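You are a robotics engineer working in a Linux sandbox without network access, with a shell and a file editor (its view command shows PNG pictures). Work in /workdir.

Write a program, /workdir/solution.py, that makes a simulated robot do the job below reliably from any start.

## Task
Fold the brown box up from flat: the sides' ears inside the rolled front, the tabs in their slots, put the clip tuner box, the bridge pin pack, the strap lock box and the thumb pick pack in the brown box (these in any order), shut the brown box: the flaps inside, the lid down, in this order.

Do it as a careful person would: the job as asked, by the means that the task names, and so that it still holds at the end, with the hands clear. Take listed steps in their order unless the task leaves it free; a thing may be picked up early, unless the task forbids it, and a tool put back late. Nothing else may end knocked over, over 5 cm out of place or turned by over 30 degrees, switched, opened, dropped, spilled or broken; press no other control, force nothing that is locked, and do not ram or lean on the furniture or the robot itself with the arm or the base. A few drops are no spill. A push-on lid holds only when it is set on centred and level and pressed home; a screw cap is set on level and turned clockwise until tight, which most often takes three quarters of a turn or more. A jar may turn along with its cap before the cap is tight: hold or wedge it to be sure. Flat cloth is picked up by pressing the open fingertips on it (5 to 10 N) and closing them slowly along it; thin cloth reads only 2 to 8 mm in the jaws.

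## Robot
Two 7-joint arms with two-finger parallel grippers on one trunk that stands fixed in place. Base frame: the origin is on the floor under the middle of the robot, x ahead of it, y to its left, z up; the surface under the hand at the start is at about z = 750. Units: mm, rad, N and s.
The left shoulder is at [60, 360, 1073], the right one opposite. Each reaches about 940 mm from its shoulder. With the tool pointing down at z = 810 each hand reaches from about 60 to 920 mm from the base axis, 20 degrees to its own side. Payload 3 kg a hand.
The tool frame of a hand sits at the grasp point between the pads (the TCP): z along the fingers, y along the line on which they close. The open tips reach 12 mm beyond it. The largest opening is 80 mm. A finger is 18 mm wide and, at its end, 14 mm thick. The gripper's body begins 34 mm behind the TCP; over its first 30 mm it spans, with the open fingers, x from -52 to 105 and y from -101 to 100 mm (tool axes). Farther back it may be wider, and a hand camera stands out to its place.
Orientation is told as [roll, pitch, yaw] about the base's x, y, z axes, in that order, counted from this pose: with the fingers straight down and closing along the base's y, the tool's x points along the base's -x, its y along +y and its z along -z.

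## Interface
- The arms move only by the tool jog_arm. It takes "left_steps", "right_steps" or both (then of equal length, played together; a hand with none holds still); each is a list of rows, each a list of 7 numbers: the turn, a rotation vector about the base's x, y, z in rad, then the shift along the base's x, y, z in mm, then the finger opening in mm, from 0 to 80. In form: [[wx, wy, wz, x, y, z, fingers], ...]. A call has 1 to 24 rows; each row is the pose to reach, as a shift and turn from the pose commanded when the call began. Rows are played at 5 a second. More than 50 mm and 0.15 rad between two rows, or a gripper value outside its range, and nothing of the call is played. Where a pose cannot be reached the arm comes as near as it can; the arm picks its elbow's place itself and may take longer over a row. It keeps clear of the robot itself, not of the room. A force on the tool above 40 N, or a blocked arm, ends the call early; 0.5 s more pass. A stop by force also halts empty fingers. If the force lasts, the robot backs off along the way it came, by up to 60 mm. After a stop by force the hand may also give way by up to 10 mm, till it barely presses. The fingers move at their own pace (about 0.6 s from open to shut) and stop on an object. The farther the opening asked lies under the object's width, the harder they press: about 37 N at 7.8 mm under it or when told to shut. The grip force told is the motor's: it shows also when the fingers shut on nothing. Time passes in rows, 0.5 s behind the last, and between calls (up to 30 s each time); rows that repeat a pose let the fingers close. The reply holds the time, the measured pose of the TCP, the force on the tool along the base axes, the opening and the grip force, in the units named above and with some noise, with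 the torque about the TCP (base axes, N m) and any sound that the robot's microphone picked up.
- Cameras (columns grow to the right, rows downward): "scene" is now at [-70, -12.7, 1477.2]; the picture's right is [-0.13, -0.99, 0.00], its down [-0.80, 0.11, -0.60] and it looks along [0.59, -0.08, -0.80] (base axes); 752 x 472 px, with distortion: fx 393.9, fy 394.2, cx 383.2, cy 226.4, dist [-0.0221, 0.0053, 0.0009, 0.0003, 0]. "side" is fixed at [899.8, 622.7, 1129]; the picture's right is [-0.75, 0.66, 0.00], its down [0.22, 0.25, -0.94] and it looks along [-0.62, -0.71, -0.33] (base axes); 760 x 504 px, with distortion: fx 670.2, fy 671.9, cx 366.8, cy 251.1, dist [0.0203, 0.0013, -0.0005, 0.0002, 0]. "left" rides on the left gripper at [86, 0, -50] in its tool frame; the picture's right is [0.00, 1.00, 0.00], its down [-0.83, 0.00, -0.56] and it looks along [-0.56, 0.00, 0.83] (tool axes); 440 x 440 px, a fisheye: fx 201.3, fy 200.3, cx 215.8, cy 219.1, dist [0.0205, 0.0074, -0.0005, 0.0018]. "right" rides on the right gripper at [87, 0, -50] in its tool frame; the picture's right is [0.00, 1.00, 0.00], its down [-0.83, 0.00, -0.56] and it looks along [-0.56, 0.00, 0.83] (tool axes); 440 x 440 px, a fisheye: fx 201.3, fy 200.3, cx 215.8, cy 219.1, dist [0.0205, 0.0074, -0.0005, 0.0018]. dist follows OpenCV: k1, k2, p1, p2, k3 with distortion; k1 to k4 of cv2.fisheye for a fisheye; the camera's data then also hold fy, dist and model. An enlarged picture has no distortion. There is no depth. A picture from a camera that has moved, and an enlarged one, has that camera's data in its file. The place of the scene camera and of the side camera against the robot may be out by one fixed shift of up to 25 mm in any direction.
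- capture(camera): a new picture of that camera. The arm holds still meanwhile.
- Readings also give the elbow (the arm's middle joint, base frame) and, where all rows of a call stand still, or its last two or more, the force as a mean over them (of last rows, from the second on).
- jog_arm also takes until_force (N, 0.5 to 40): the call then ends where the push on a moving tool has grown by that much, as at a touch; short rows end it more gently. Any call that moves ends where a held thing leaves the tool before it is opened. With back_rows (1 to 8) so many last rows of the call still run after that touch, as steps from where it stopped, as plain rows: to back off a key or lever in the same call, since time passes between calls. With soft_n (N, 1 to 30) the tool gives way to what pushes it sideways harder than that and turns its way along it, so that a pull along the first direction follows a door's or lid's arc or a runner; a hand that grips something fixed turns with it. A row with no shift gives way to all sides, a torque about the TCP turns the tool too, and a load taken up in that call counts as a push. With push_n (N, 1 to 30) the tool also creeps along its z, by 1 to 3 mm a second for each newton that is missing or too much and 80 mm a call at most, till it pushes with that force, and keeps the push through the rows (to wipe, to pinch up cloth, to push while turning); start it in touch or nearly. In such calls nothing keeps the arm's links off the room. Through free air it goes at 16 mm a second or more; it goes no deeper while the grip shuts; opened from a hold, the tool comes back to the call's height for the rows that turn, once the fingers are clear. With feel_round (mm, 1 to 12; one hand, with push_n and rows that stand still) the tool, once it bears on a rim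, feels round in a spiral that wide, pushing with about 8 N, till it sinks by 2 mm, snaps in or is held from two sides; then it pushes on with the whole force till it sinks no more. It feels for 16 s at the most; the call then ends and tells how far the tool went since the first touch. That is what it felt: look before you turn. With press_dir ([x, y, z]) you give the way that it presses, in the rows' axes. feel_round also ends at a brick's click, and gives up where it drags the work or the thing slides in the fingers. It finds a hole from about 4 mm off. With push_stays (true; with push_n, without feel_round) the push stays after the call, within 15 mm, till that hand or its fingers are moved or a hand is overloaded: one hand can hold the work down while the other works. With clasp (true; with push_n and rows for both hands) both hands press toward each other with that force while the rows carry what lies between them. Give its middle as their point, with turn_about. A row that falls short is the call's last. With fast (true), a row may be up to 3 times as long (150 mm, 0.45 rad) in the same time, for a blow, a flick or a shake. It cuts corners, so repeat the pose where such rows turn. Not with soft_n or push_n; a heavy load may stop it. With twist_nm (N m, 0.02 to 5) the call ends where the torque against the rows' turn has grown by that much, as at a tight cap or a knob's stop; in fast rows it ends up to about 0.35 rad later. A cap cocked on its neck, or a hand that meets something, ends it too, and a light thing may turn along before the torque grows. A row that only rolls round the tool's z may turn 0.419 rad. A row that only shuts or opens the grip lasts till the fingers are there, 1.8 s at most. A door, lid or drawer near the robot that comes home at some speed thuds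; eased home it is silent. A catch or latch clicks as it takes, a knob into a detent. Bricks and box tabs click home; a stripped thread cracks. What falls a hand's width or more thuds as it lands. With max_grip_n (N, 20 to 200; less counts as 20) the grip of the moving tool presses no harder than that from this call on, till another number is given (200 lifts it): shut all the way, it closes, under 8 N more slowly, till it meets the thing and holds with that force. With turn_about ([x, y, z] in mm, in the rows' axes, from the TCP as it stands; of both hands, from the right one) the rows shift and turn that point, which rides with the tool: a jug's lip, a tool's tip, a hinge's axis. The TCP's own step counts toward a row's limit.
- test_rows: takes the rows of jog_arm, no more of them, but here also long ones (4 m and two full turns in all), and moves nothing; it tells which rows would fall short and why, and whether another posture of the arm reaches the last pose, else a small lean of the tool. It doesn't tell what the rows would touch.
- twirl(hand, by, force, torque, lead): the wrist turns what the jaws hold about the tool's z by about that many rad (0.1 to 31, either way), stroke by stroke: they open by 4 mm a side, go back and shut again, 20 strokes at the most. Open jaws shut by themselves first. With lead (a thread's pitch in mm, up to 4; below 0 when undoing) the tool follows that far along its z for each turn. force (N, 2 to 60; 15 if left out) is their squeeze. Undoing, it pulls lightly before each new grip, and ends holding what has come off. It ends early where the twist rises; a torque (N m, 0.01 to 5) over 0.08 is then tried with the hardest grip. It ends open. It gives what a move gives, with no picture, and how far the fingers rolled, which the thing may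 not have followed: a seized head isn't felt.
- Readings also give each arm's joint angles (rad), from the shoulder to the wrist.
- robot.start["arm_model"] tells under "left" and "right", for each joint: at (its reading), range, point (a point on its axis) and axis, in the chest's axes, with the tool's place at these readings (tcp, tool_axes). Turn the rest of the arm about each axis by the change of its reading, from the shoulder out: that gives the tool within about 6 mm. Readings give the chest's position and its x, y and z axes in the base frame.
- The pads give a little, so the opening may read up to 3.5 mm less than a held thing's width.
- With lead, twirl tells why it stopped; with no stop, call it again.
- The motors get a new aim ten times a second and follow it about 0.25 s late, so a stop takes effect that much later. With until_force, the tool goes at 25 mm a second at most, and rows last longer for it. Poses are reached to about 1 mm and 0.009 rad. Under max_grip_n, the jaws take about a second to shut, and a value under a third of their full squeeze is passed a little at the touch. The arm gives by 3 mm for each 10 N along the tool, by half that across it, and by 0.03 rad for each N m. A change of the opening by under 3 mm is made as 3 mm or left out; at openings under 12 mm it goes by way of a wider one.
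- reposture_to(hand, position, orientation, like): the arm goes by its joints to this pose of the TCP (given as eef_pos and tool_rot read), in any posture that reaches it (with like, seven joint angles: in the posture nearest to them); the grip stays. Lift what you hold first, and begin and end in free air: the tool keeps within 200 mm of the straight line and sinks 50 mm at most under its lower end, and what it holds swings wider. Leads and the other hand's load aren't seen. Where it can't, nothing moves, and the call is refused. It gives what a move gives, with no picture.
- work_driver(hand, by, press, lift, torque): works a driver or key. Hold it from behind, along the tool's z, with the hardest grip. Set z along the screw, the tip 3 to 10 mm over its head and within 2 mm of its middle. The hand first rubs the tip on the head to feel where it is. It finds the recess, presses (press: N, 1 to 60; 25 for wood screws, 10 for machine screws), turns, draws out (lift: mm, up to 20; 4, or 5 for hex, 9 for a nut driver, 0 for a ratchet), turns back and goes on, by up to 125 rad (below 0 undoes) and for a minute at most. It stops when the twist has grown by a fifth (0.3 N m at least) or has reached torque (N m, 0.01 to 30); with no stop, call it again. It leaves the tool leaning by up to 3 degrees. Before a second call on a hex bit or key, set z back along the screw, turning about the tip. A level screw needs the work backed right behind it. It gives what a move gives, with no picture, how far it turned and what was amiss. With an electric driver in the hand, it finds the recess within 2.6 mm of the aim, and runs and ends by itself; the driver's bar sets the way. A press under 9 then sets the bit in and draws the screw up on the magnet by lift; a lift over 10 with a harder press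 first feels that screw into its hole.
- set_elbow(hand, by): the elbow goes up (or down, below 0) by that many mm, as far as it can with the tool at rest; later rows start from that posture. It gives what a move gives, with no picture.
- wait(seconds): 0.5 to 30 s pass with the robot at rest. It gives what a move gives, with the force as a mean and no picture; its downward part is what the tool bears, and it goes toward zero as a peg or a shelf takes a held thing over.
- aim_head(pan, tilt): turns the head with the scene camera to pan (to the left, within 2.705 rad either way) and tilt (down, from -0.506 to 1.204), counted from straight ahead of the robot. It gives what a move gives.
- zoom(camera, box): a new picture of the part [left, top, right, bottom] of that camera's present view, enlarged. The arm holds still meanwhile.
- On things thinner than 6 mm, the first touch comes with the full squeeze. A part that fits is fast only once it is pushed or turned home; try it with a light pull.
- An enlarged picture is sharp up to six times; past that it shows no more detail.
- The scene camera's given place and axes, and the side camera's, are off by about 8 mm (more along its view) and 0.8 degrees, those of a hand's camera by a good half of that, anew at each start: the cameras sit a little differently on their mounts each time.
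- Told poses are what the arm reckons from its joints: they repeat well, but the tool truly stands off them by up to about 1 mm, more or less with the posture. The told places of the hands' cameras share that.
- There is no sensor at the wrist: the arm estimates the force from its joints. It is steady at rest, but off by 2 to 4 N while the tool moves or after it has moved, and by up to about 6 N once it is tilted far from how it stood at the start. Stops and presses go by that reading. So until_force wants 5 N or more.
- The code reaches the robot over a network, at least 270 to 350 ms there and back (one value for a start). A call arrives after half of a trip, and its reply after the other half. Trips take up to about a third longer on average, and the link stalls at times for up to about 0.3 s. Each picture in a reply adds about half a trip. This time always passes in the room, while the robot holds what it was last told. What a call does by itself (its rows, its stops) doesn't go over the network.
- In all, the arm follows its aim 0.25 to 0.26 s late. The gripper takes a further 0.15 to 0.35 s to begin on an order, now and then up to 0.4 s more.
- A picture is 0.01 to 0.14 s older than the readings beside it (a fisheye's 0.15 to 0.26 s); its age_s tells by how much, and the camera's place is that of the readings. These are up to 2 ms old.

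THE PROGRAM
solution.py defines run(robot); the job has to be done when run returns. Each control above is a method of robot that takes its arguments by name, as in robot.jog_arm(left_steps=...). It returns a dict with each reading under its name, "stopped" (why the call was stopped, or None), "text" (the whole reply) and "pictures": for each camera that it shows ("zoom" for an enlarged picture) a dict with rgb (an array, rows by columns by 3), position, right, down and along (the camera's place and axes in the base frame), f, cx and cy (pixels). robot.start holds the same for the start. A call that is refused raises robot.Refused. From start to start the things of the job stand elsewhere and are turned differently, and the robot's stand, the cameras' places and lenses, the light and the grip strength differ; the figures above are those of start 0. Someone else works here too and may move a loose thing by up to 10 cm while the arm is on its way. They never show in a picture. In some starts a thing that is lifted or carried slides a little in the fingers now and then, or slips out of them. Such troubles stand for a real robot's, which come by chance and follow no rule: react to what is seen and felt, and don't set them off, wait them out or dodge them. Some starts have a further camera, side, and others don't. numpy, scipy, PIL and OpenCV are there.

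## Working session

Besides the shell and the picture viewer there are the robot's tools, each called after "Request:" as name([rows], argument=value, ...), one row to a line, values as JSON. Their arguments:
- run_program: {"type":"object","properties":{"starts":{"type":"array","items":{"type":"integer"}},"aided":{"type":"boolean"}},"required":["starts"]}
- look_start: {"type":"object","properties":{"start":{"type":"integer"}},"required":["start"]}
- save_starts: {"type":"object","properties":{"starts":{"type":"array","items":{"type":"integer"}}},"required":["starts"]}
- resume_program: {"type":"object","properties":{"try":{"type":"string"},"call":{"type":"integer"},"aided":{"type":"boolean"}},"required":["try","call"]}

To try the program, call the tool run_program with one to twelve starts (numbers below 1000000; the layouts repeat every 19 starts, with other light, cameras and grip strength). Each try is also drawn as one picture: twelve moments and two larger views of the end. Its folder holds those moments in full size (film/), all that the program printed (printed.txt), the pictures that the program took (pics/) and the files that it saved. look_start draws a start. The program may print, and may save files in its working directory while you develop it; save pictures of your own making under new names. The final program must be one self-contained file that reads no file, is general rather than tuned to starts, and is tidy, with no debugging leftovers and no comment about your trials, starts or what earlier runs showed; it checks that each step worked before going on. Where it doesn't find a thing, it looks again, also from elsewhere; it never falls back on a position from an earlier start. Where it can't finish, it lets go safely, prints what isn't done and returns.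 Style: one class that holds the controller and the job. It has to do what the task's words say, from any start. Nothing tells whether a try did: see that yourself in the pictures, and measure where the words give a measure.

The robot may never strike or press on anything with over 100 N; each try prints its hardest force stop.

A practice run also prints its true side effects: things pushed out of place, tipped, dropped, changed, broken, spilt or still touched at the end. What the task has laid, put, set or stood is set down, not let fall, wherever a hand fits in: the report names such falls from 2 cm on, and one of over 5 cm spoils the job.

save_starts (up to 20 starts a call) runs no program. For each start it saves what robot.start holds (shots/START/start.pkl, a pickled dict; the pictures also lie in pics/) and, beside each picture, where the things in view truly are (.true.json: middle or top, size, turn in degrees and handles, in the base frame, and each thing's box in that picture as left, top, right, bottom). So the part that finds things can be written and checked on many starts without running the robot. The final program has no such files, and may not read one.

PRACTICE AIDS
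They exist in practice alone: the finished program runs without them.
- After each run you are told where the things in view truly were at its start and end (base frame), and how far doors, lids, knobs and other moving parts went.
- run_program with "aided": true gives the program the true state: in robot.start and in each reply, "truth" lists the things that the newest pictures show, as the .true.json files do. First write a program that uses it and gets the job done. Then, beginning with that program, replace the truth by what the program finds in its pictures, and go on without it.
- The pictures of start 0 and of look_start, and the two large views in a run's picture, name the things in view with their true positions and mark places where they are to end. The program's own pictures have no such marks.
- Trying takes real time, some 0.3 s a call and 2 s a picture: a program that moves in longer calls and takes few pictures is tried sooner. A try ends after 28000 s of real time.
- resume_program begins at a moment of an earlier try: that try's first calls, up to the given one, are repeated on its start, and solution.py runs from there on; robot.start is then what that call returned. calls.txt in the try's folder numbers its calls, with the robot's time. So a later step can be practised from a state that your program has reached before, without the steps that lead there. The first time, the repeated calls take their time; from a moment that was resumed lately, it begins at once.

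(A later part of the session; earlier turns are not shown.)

```bash
cd /workdir/fin; python3 show.py 110 187 -p NONE | head -80
```

```text
== 110_start187
  spot bpp False 300 0.45 None None 
  spot tpp False 300 0.10 None None 
 16.9 at(140,-4,9.5) err(1.6,-0.6,-0.5) q0.78 F3,2 
  edge 267.7 -45.0 work(486,-34) 2
MARK #11 survey
  spot bpp False 300 0.45 None None 
  spot tpp False 300 0.10 None None 
  spot bpp False 300 0.45 None None 
  spot tpp False 300 0.10 None None 
  park ctb from(-119,-268,113) to(155,-288,80) lean0
  spot ctb True 130 0.85 at(-120,-267,112) err(1.3,1.7,-0.5) 
 60.4 at(140,-4,9.5) moved(-0,0,0.0) err(1.5,-0.6,-0.5) q0.72 F2,3 
  spot bpp False 300 0.41 None None 
  spot tpp False 300 0.31 None None 
  spot bpp False 300 0.41 None None 
  spot tpp False 300 0.31 None None 
  park slb from(73,-309,106) to(158,-208,80) lean0
  spot slb True 130 0.79 at(73,-311,106) err(-0.2,-2.3,0.5) 
 90.2 at(140,-4,9.5) moved(-0,0,-0.0) err(1.4,-0.6,-0.5) q0.73 F2,3 
  spot bpp False 300 0.42 None None 
  spot tpp False 300 0.40 None None 
  skim 1.4
 112.0 at(162,-119,9.1) moved(-1,0,-0.4) err(2.0,-0.0,0.1) q0.77 F9,1  l-0.1/9N
  spot bpp False 300 0.39 None None 
  spot tpp False 300 0.27 None None 
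  contacts (120.7, 192) (80.8, -162)
  skim 0.5 0.9
 137.2 at(95,-74,-0.0) moved(5,2,-0.0) err(3.1,-0.3,-0.0) q0.71 F7,9  l-0.0/7N r-0.2/8N
  spot bpp False 300 0.49 None None 
  spot tpp False 300 0.26 None None 
  skim 0.4
  ! 154.4 push_along:1147 stopped in row 4 (right hand): the force on the tool passed its limit at 56 N (the reading
     l[ 35 388 192] w79.9 F[1 0 0] q[-0.6  1.1  1.3  1.5 -1.   1.3 -1.6] r[   1 -216   10] w59.9 F[ 1 -4  0] q[-1.1 -0.6  2.1  2.9  1.7  0.5 -1.4]
  TROUBLE stopped in row 4 (right hand): the force on the tool passed its limit at 56 N (t
     l[ 35 388 192] w79.9 F[1 0 0] q[-0.6  1.1  1.3  1.5 -1.   1.3 -1.6] r[   1 -216   10] w59.9 F[ 1 -4  0] q[-1.1 -0.6  2.1  2.9  1.7  0.5 -1.4]
  shot 1 trouble fr=-0 to=-0 in=0 li=0 fl=-0 fs=0 fw=-0 ffe=0 ns=0 nfe=0 [-3.  0.  2.] 0.0
 163.0 at(95,-74,-0.0) moved(0,0,-0.0) err(3.1,0.0,-0.0) q0.65 F2,4  r+3.1/-1N
  spot bpp False 300 0.50 None None 
  spot tpp False 300 0.25 None None 
  skim 0.9
  ! 180.4 push_along:1147 stopped in row 4 (right hand): the force on the tool passed its limit at 66 N (the reading
     l[ 41 389 192] w79.9 F[ 0  0 -1] q[-0.5  1.1  1.2  1.4 -1.   1.3 -1.6] r[   0 -216   10] w59.9 F[-1  0  0] q[-1.2 -0.5  2.2  2.9  1.7  0.4 -1.4]
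  TROUBLE stopped in row 4 (right hand): the force on the tool passed its limit at 66 N (t
     l[ 41 389 192] w79.9 F[ 0  0 -1] q[-0.5  1.1  1.2  1.4 -1.   1.3 -1.6] r[   0 -216   10] w59.9 F[-1  0  0] q[-1.2 -0.5  2.2  2.9  1.7  0.4 -1.4]
  shot 2 trouble fr=-0 to=-0 in=0 li=0 fl=-0 fs=0 fw=-0 ffe=0 ns=0 nfe=0 [-3. -0.  2.] 0.0
 188.2 at(95,-75,-0.1) moved(0,-1,-0.0) err(3.2,-0.5,-0.1) q0.63 F2,2  r+6.4/1N
  spot bpp False 300 0.51 None None 
  spot tpp False 300 0.27 None None 
  skim 0.9
  ! 205.4 push_along:1147 stopped in row 4 (right hand): the force on the tool passed its limit at 45 N (the reading
     l[ 40 391 192] w79.9 F[2 0 0] q[-0.5  1.1  1.2  1.4 -1.   1.3 -1.6] r[   0 -216   10] w59.8 F[-1 -4 -1] q[-1.2 -0.5  2.2  2.9  1.7  0.4 -1.4]
  TROUBLE stopped in row 4 (right hand): the force on the tool passed its limit at 45 N (t
     l[ 40 391 192] w79.9 F[2 0 0] q[-0.5  1.1  1.2  1.4 -1.   1.3 -1.6] r[   0 -216   10] w59.8 F[-1 -4 -1] q[-1.2 -0.5  2.2  2.9  1.7  0.4 -1.4]
  shot 3 trouble fr=-0 to=-0 in=0 li=0 fl=-0 fs=0 fw=-0 ffe=0 ns=0 nfe=0 [-3.  0.  2.] 0.0
 215.2 at(95,-74,-0.0) moved(-0,0,0.0) err(2.9,-0.4,-0.0) q0.64 F3,4  r+6.1/0N
  spot bpp False 300 0.50 None None 
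  spot tpp False 300 0.28 None None 
  skim 1.0
  ! 232.2 push_along:1147 stopped in row 4 (right hand): the force on the tool passed its limit at 53 N (the reading
     l[ 41 389 191] w79.9 F[ 1 -1  0] q[-0.5  1.1  1.2  1.4 -1.   1.3 -1.6] r[   0 -216   11] w59.9 F[ 0  1 -1] q[-1.2 -0.6  2.2  2.9  1.7  0.5 -1.4]
  TROUBLE stopped in row 4 (right hand): the force on the tool passed its limit at 53 N (t
     l[ 41 389 191] w79.9 F[ 1 -1  0] q[-0.5  1.1  1.2  1.4 -1.   1.3 -1.6] r[   0 -216   11] w59.9 F[ 0  1 -1] q[-1.2 -0.6  2.2  2.9  1.7  0.5 -1.4]
  shot 4 trouble fr=-0 to=-0 in=0 li=0 fl=-0 fs=0 fw=-0 ffe=0 ns=0 nfe=0 [-3.  0.  2.] 0.0
 240.7 at(95,-74,-0.0) moved(0,0,0.0) err(3.1,0.0,0.0) q0.71 F2,2  r+6.4/-1N
  shot 5 end fr=-0 to=-0 in=0 li=0 fl=-0 fs=0 fw=-0 ffe=0 nw=0 [-3. -0.  2.] 0.0
END 253.1 56
```

```bash
cd /workdir/fin; cat job.py | sed -n 1,420p
```

```text
# ---------------------------------------------------------------- the robot and its job

class BoxPacker:
    """Moves both arms, keeps track of the box and the goods, and does the job step by step."""

    def __init__(self, robot):
        self.robot, self.reading = robot, robot.start
        self.rise = dict.fromkeys(HANDS, 0)  # how much higher each hand truly stands than it is told
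        self.aims = {hand: (*self.measured(hand), self.width(hand)) for hand in HANDS}
        self.errors = {hand: np.zeros(6) for hand in HANDS}
        self.box = self.edge = self.work = self.overlying = None
        self.card, self.goods, self.views, self.bumps = {}, {}, [], []
        self.posture, self.clicks = dict(POSTURE), 0

    # ------------------------------------------------------------ moving

    def measured(self, hand):
        turn = Rotation.from_euler('xyz', self.reading[hand + '_tool_rot']).as_matrix()
        return self.reading[hand + '_eef_pos'] + self.rise[hand] * UP, turn @ DOWN

    def width(self, hand):
        return self.reading[hand + '_width']

    def height(self, hand):
        """Of the fingertips' lowest edge over the bench."""
        place, axes = self.measured(hand)
        return place[2] - BENCH_Z + 12 * axes[2, 2] - 7 * abs(axes[2, 0])

    def touching(self, hand, level):
        """Corrects the height of a hand whose fingertips press on something at a known level; gives the change."""
        change = np.clip(self.rise[hand] + level - self.height(hand), -.5, 3) - self.rise[hand]
        self.rise[hand] += change
        self.aims[hand] = shifted(self.aims[hand], z=change)
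        return change

    def sync(self, hands):
        for hand in hands:
            self.aims[hand] = *self.measured(hand), self.aims[hand][2]

    def play(self, rows, slack=12, **options):
        """Plays a list of poses of the base frame for each hand, up to a touch if one is asked for.

        A hand may fall short of its last pose by slack.
        """
        count = max(map(len, rows.values()))
        while count:
            steps = {}
            for hand, poses in rows.items():
                poses = rows[hand] = poses + poses[-1:] * (count - len(poses))
                place, axes, _ = self.aims[hand]
                steps[hand + '_steps'] = [vec(*rotvec(a @ axes.T), *(p - place), w).tolist() for p, a, w in poses[:24]]
            self.reading = self.robot.jog_arm(**steps, **options)
            self.clicks += (self.reading.get('heard') or '').count('click')
            stop, short = self.reading['stopped'] or '', 'out of reach' in self.reading['text']
            played = min(count, int(stop.split('row ')[1].split()[0]) if 'row ' in stop else 24)
            self.aims.update({hand: poses[played - 1] for hand, poses in rows.items()})
            if stop or short:
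                miss, hand = max((np.linalg.norm(self.aims[hand][0] - self.measured(hand)[0]), hand) for hand in rows)
                self.sync(rows)
                if 'until_force' in options and not short and 'left the tool' not in stop:
                    return
                if stop and 'left the tool' not in stop or short and miss > slack:
                    raise RuntimeError(stop or f'out of reach of the {hand} hand')
                played -= bool(stop)
            rows = {hand: poses[played:] or poses[-1:] for hand, poses in rows.items()}
            count -= played

    def rows(self, hand, poses, step, turn):
        """Even rows from a hand's aim through poses of the base frame."""
        rows = [self.aims[hand]]
        for place, axes, opening in poses:
            start, first, _ = rows[-1]
            twist = rotvec(axes @ first.T)
            count = int(np.ceil(max(np.linalg.norm(place - start) / step, np.linalg.norm(twist) / turn, 1e-9)))
            rows += [(start + (place - start) * k, rot(twist * k) @ first, opening)
                     for k in np.arange(1, count + 1) / count]
        return rows[1:]

    def move(self, paths, step=40, frame=None, **options):
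        """Moves the hands through poses of the box frame, by at most step mm a row."""
        self.play({hand: self.rows(hand, [in_base(frame or self.box, pose) for pose in poses], step, .14)
                   for hand, poses in paths.items()}, **options)

    def travel(self, paths, frame=None):
        """Moves the hands quickly through free air, turning each wrist the way that it can go."""
        rows = {hand: [] for hand in paths}
        for hand, poses in paths.items():
            start, (yaw, lean) = self.aims[hand][0], yaw_and_lean(hand, self.aims[hand][1])
            for pose in poses:
                place, axes, opening = in_base(frame or self.box, pose)
                last_yaw, last_lean = yaw_and_lean(hand, axes)
                turn = np.radians(abs(last_yaw - yaw)) + np.linalg.norm(last_lean - lean)
                count = int(np.ceil(max(np.linalg.norm(place - start) / 80, turn / .38, 1e-9)))
                rows[hand] += [(start + (place - start) * k,
                                rot(lean + (last_lean - lean) * k) @ tool(yaw + (last_yaw - yaw) * k), opening)
                               for k in np.arange(1, count + 1) / count]
                if len(poses) > 1:
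                    rows[hand].append(rows[hand][-1])
                start, yaw, lean = place, last_yaw, last_lean
        self.play(rows, fast=True)
        self.sync(paths)
        self.ease_elbows()

    def ease_elbows(self, lowest=1080):
        """Lifts the right elbow if it has sunk behind the trunk, and swings the left one out if that arm is cramped."""
        x, _, z = self.reading['right_elbow']
        if x < -120 and z < lowest:
            self.reading = self.robot.set_elbow(hand=RIGHT, by=1190 - z)
        joints = self.reading['left_joint angles']
        if abs(joints[1]) < .35 and joints[3] > 2.75:
            self.reading = self.robot.set_elbow(hand=LEFT, by=-55)

    def aim(self, hand):
        return in_frame(self.box, self.aims[hand])

    def abreast(self):
        """The far and the near hand when both work side by side, so that the arms do not cross."""
        return HANDS if self.edge['yaw'] > -25 else HANDS[::-1]

    def enter(self, poses):
        """Takes both hands from home to poses over the box, the left one last."""
        self.travel({hand: [waypoint(hand, self.box, poses[hand])] + [poses[hand]] * (hand == RIGHT) for hand in HANDS})
        self.travel({LEFT: [poses[LEFT]]})

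    def go_home(self):
        """Takes both hands up and to their ends of the box, the left one first, and resets the elbows."""
        frame = {**self.box, 'yaw': self.edge['yaw']}
        poses = {hand: in_frame(frame, self.aims[hand]) for hand in HANDS}
        above = {hand: shifted(pose, z=max(0, 100 - pose[0][2])) for hand, pose in poses.items()}
        above[LEFT] = roomy(LEFT, frame, above[LEFT])
        away = [hand for hand in HANDS if np.linalg.norm(poses[hand][0] - home(hand, frame)[0]) > 25]
        with suppress(RuntimeError):
            if away:
                ways = {hand: [waypoint(hand, frame, above[hand])] for hand in away}
                self.travel({hand: [above[hand]] + ways[hand] * (hand == LEFT) for hand in away}, frame)
                self.travel({hand: ways[hand] * (hand == RIGHT) + [home(hand, frame)] for hand in away}, frame)
        for hand in HANDS:
            place, axes, _ = in_base(frame, home(hand, frame))
            drift = np.abs(vec(*self.reading[hand + '_joint angles']) - self.posture[hand])
            if self.height(hand) < 20:
                raise RuntimeError(f'the {hand} hand does not come free')
            if drift[1] > .15 or drift[2] > .7 or np.linalg.norm(self.aims[hand][0] - place) > 30:
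                self.reading = self.robot.reposture_to(
                    hand=hand, position=place.tolist(), like=self.posture[hand],
                    orientation=Rotation.from_matrix(axes @ DOWN).as_euler('xyz').tolist())
                self.sync([hand])

    def swing_elbow(self, out):
        self.posture[RIGHT] = ELBOW_OUT if out else POSTURE[RIGHT]
        self.go_home()

    def let_go(self):
        """Sets down what is held, opens the fingers and draws both hands back along them."""
        with suppress(self.robot.Refused):
            self.ease_elbows()
        self.sync(HANDS)
        for hand in [hand for hand in HANDS if 1.5 < self.width(hand) < 14 or self.reading[hand + '_grasp_force'] > 5
                     and self.width(hand) > 1.5]:
            with suppress(RuntimeError):
                if self.width(hand) > 20:
                    self.move({hand: [shifted(self.aim(hand), z=min(0, 6 - self.height(hand)))]}, 5, until_force=6)
            with suppress(RuntimeError):
                self.move({hand: [opened(self.aim(hand), min(80, max(24, self.width(hand) + 12)))] * 3})
        for hand in HANDS[::-1]:
            with suppress(RuntimeError):
                free = shifted(self.aim(hand), -20 * (self.height(hand) < -2))
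                self.move({hand: [free, shifted(free, *(-45 * free[1][:, 2]))]}, 15)
        if 'lid' in self.box:
            with suppress(RuntimeError):
                self.move({LEFT: [shifted(self.aim(LEFT), z=max(0, 250 - self.height(LEFT)))]})

    # ------------------------------------------------------------ looking

    def view(self, hand):
        picture = self.robot.capture(camera=hand)['pictures'][hand]
        return corrected(make_view(hand, picture, self.card.get(hand)), self.errors[hand])

    def survey(self):
        """Finds the blank, the bench's edge and the goods, and calibrates the hand cameras."""
        for head in (None, (0, .9), (.45, .85), (-.45, .85)):
            if head:
                self.robot.aim_head(pan=head[0], tilt=head[1])
            scene = make_view('scene', self.robot.capture(camera='scene')['pictures']['scene'])
            box = search_box([scene], {'x': 500, 'y': -50, 'yaw': 0}, 350, 66)
            frame = frame_at(box, 0, 70, -np.clip(box['yaw'], -30, 30))
            self.travel({hand: [roomy(hand, frame, (vec(20, y, 290), tool(), 80))]
                         for hand, y in ((LEFT, 210), (RIGHT, -210))}, frame)
            views = [self.view(hand) for hand in HANDS]
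            self.box, _, agreement = fit_box(views, search_box(views, box, 120, 30), ['x', 'y', 'yaw'], HANDS)
            contrast, edge = find_edge(views, self.box)
            self.edge = edge if contrast > 50 else self.box
            if agreement < .6:
                continue
            self.go_home()
            views += [self.view(hand) for hand in HANDS]
            self.box, errors, agreement = fit_box(views, self.box, ['x', 'y', 'yaw'], HANDS, (20, 12, 8, 5, 3, 3))
            self.views = [corrected(view, errors[view['camera']]) for view in views]
            contrast, self.edge = find_edge(self.views, self.box)
            if agreement > .75 and contrast > 70:
                break
        else:
            raise RuntimeError("the flat box or the bench's edge was not found")
        self.errors, self.card = errors, {view['camera']: view['colour'] for view in views}
        self.overlying = lying_on(self.views[::2], self.box)
        self.work = work_place(frame_at(self.box, 0, min([0, *room_behind(self.box, self.overlying)])), self.edge)
        for name in GOODS:
            self.spot(name, self.views)

    def look(self, expected):
        """Measures the box's place and the angles of the panels that a step should have folded, from higher up if need be."""
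        if self.clicks:
            self.box.update(ROLLED)
            expected = {name: angle for name, angle in expected.items() if name not in ROLLED}
        self.views = [self.view(hand) for hand in HANDS]
        box, agreement = refit_box(self.views, self.box, expected)
        if agreement < .6:
            self.travel({hand: [shifted(self.aim(hand), z=120)] for hand in HANDS})
            self.views += [self.view(hand) for hand in HANDS]
            self.go_home()
            box, agreement = refit_box(self.views, self.box, expected)
        if agreement < .5:
            raise RuntimeError('the box was not found')
        self.goods.update({name: frame_at(box, *place_in(self.box, self.goods[name])) for name in GOODS if self.packed(name)})
        self.box = box

    def spot(self, name, views, around=None, reach=300):
        """Notes where one of the goods lies, if a view shows it round a frame or below its camera.

        A weaker match will do right at that frame, and a distant look leaves a place alone that it confirms.
        """
        found = [find_good(view, name, (around['x'], around['y']) if around else view['position'], reach) for view in views]
        score, good = max(found, key=lambda pair: pair[0])
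        seen = score > (.45 if around and distance(around, good) < 15 else .6)
        if seen and (around or name not in self.goods or distance(self.goods[name], good) > 12):
            self.goods[name] = good
        return seen

    def find(self, name):
        """Looks for one of the goods from one place after another."""
        self.go_home()
        if self.spot(name, [self.view(hand) for hand in HANDS]):
            return
        for hand, y in ((RIGHT, -40), (LEFT, 240), (RIGHT, -330), (LEFT, 520)):
            self.travel({hand: [roomy(hand, self.box, (vec(70, y, 230), tool(), 80))]})
            found = self.spot(name, [self.view(hand)])
            self.go_home()
            if found:
                return
        raise RuntimeError(f'the {name} was not found')

    # ------------------------------------------------------------ doing and checking

    def achieve(self, what, done, step, expected=None, attempts=3):
        """Repeats a step until the cameras show that it is done."""
        for _ in range(attempts):
            if done():
                return
            try:
                step()
                self.go_home()
                self.look(expected or {})
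            except (RuntimeError, self.robot.Refused) as trouble:
                print(f'Trouble while trying to {what}: {trouble}')
                self.let_go()
                self.go_home()
                self.look(expected or {})
        if not done():
            raise RuntimeError(f'could not {what}')

    def crease(self, step, expected, share=.6, must_finish=False):
        """Repeats a step until its panels stay folded by a share of the expected angles."""
        def cleared_step():
            nonlocal must_finish
            if not self.clicks:
                self.clear_way()
            step()
            must_finish = False

        def folded():
            return not must_finish and all(self.box.get(name, 0) > share * angle for name, angle in expected.items())

        self.achieve('fold the ' + ' and '.join(expected), folded, cleared_step, expected)

    def run(self):
        jobs = [('folding the box up', self.fold_up), ('packing the goods', self.pack), ('shutting the box', self.shut)]
        try:
            while jobs:
                jobs[0][1]()
                jobs.pop(0)
        except (RuntimeError, self.robot.Refused) as trouble:
            print(f'Not done: {", ".join(name for name, _ in jobs)} ({trouble}).')
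            if self.box:
                with suppress(RuntimeError, self.robot.Refused):
                    self.let_go()
                    self.go_home()

    def fold_up(self):
        """Creases each panel far enough to stay, rolls the front over the ears and latches it."""
        self.survey()
        self.achieve("bring the blank to the bench's edge", self.overhangs, self.push_to_edge, attempts=6)
        self.crease(self.hook_near_side, {'near side': 44}, .42)
        self.box['near side'] = max(38, self.box['near side'])  # the cameras see this panel end on and read it low
        self.achieve('push the blank back', lambda: place_in(self.box, self.work)[0] < 12, self.push_back)
        self.work = frame_at(self.work, 0, place_in(self.work, self.box)[1])
        self.crease(partial(self.tilt, 1, SIDE_X, 30, 80, 14, 50, 60), {'far side': 16}, .45)
        self.crease(partial(self.fold, 1, 'side', 55, 0, 95), {'far side': 50})
        self.crease(self.fold_wings, {'near wing': 91, 'far wing': 91}, .92)
        self.swing_elbow(out=self.abreast() != HANDS)
        self.crease(partial(self.fold_pair, 'side', 15, 40, 158), {'near side': 82, 'far side': 82}, .8)
        self.swing_elbow(out=False)
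        self.crease(partial(self.fold_ears, -1), {'near front ear': 84, 'far front ear': 84}, .4, True)
        self.crease(self.tilt_over_front, {'front': 18}, .45)
        self.achieve('roll the front in', lambda: self.clicks, self.roll_front, SPRUNG, 5)
        self.crease(partial(self.fold_ears, 1), {'near back ear': 85, 'far back ear': 85}, .4, True)
        self.crease(self.fold_flap, {'flap': 62})

    def pack(self):
        for _ in range(8):
            for name in GOODS:
                if name not in self.goods:
                    self.find(name)
            loose = [name for name in GOODS if not self.packed(name)]
            if not loose:
                return
            name = min(loose, key=lambda name: self.awkwardness(name, self.grip_for(name)))
            self.achieve(f'pack the {name}', partial(self.packed, name), partial(self.put_in, name), attempts=8)
        raise RuntimeError('the goods do not stay in the box')

    def shut(self):
        self.swing_elbow(out=True)
        self.achieve('raise the lid', lambda: self.lid_angle() > 12, self.raise_lid, {'back': 30})
        self.achieve('swing the lid over', lambda: self.lid_angle() > 150, self.close_lid, SHUT)
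        self.achieve('press the lid down', self.lid_is_down, self.press_lid)

    # ------------------------------------------------------------ placing the blank

    def overhangs(self):
        (x, _, yaw), (least, most) = place_in(self.edge, self.box), hooking_range(self.edge)
        return least < x < most and abs(yaw) < 2.5 and not self.shift(9)

    def shift(self, slack=0):
        """How far the blank is to be pushed lengthwise now.

        It is drawn out from under things first; else it goes toward its place, but not by a trifle, off the bench
        or deeper into it.
        """
        shift = place_in(slide_plan(self.box, self.edge)[0][-1], self.work)[1]
        before, after = (place_in(self.edge, frame_at(self.box, 0, y))[0] for y in (0, shift))
        trifle = -np.interp(self.work['x'], (380, 440), (12, 33)) - slack < shift < 33 + slack
        shift *= not trifle and 60 < after < before + abs(shift) / 7
        room = min(room_behind(self.box, self.overlying), default=1e3)
        return min(shift, room - 25) if -120 < room < 0 else shift * (shift < room)

    def crowding(self, frames, pose):
        """A cost for what has been seen or felt where the fingertips of a pose would stand on the bench."""
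        patches = [fingertips(frame, pose, 5) for frame in frames]
        bare = min([self.free(patch) for patch in patches if to_frame(self.edge, patch)[:, 0].min() > 10], default=1)
        spots = [frame_at(frame, *pose[0][:2]) for frame in frames]
        return (5000 * max(0, .96 - bare) + 1000 * any(meets(self.overlying, spot, 50, 34) for spot in spots)
                + 2000 * sum(meets([bump], spots[0], 12, 12) for bump in self.bumps))

    def end_contact(self, shift):
        """The fingers for a lengthwise shift, moved a little aside if their place is crowded."""
        return min((partial(behind_blank, shift, x) for x in (0, -7, 7)),
                   key=lambda fingers: self.crowding([self.box], fingers(8, 0)))

    def contacts(self):
        """The contacts for the slide to the edge that have free room, lie within easy reach and far apart."""
        def cost(hand, contact):
            pose = beside_blank(hand, contact, 8, 0)
            reaches = [reach_to(hand, frame, *(pose[0] - 210 * pose[1][:, 2])[:2]) for frame in frames]
            return (np.interp(min(reaches) - NEAREST[hand], (-300, -35, 20), (5000, 170, 0)) + max(0, max(reaches) - 740)
                    + np.interp(abs(contact[1]), (0, 70, 340), (160, 27, 0)) + self.crowding(frames, pose))

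        frames, choices = slide_plan(self.box, self.edge)
        return min(choices, key=lambda choice: sum(cost(*item) for item in choice.items()))

    def way(self):
        """Points of the bench that the blank or the fingers have yet to pass over."""
        frames, fingers = [self.box], []
        if self.box.get('near side', 0) < 25:
            shift = self.shift()
            frames = [frame_at(self.box, 0, y) for y in arc(0, shift, 30)]
            frames += slide_plan(frames[-1], self.edge)[0]
            if shift:
                fingers = [fingertips(self.box, self.end_contact(shift)(8, 0))]
            else:
                fingers = [fingertips(frame, beside_blank(*item, 8, 0)) for item in self.contacts().items() for frame in frames]
        back = 0 if 'far side' in self.box else place_in(frames[-1], self.work)[0]
        return np.vstack([swept(frames + with_room(frames[-1]) + with_room(frame_at(frames[-1], back, 0))), *fingers])

    def skim(self, fingers):
        """Lowers fingertips beside the blank and feels for the bench; gives the heights to ask for that just clear it."""
        def poses(*heights):
            return {hand: [finger(z) for z in heights] for hand, finger in fingers.items()}

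        try:
            self.travel({hand: [roomy(hand, self.box, finger(60)), finger(50)] for hand, finger in fingers.items()})
            for _ in range(2):
                self.move(poses(6), 5, until_force=8)
                if not self.reading['stopped']:
                    break
            else:
                raise RuntimeError(self.reading['stopped'])
            feeling = [hand for hand in fingers if to_frame(self.edge, self.aims[hand][0])[0] > 30]
            self.move({hand: [finger(z) for z in arc(4.5, -3.5 if hand in feeling else 1.5, 1)]
                       for hand, finger in fingers.items()})
            for hand in fingers:
                if self.height(hand) > (1.8 if hand in feeling else 3):
                    raise RuntimeError(f'the {hand} hand came down on something')
                if hand in feeling:
                    self.touching(hand, 0)
        except RuntimeError as trouble:
            self.bumps += [to_base(self.box, finger(0)[0]) for hand, finger in fingers.items() if hand in str(trouble)]
            raise
        self.move(poses(4, 1.5, 1.5))
        return {hand: 2.3 - self.height(hand) for hand in fingers}
```

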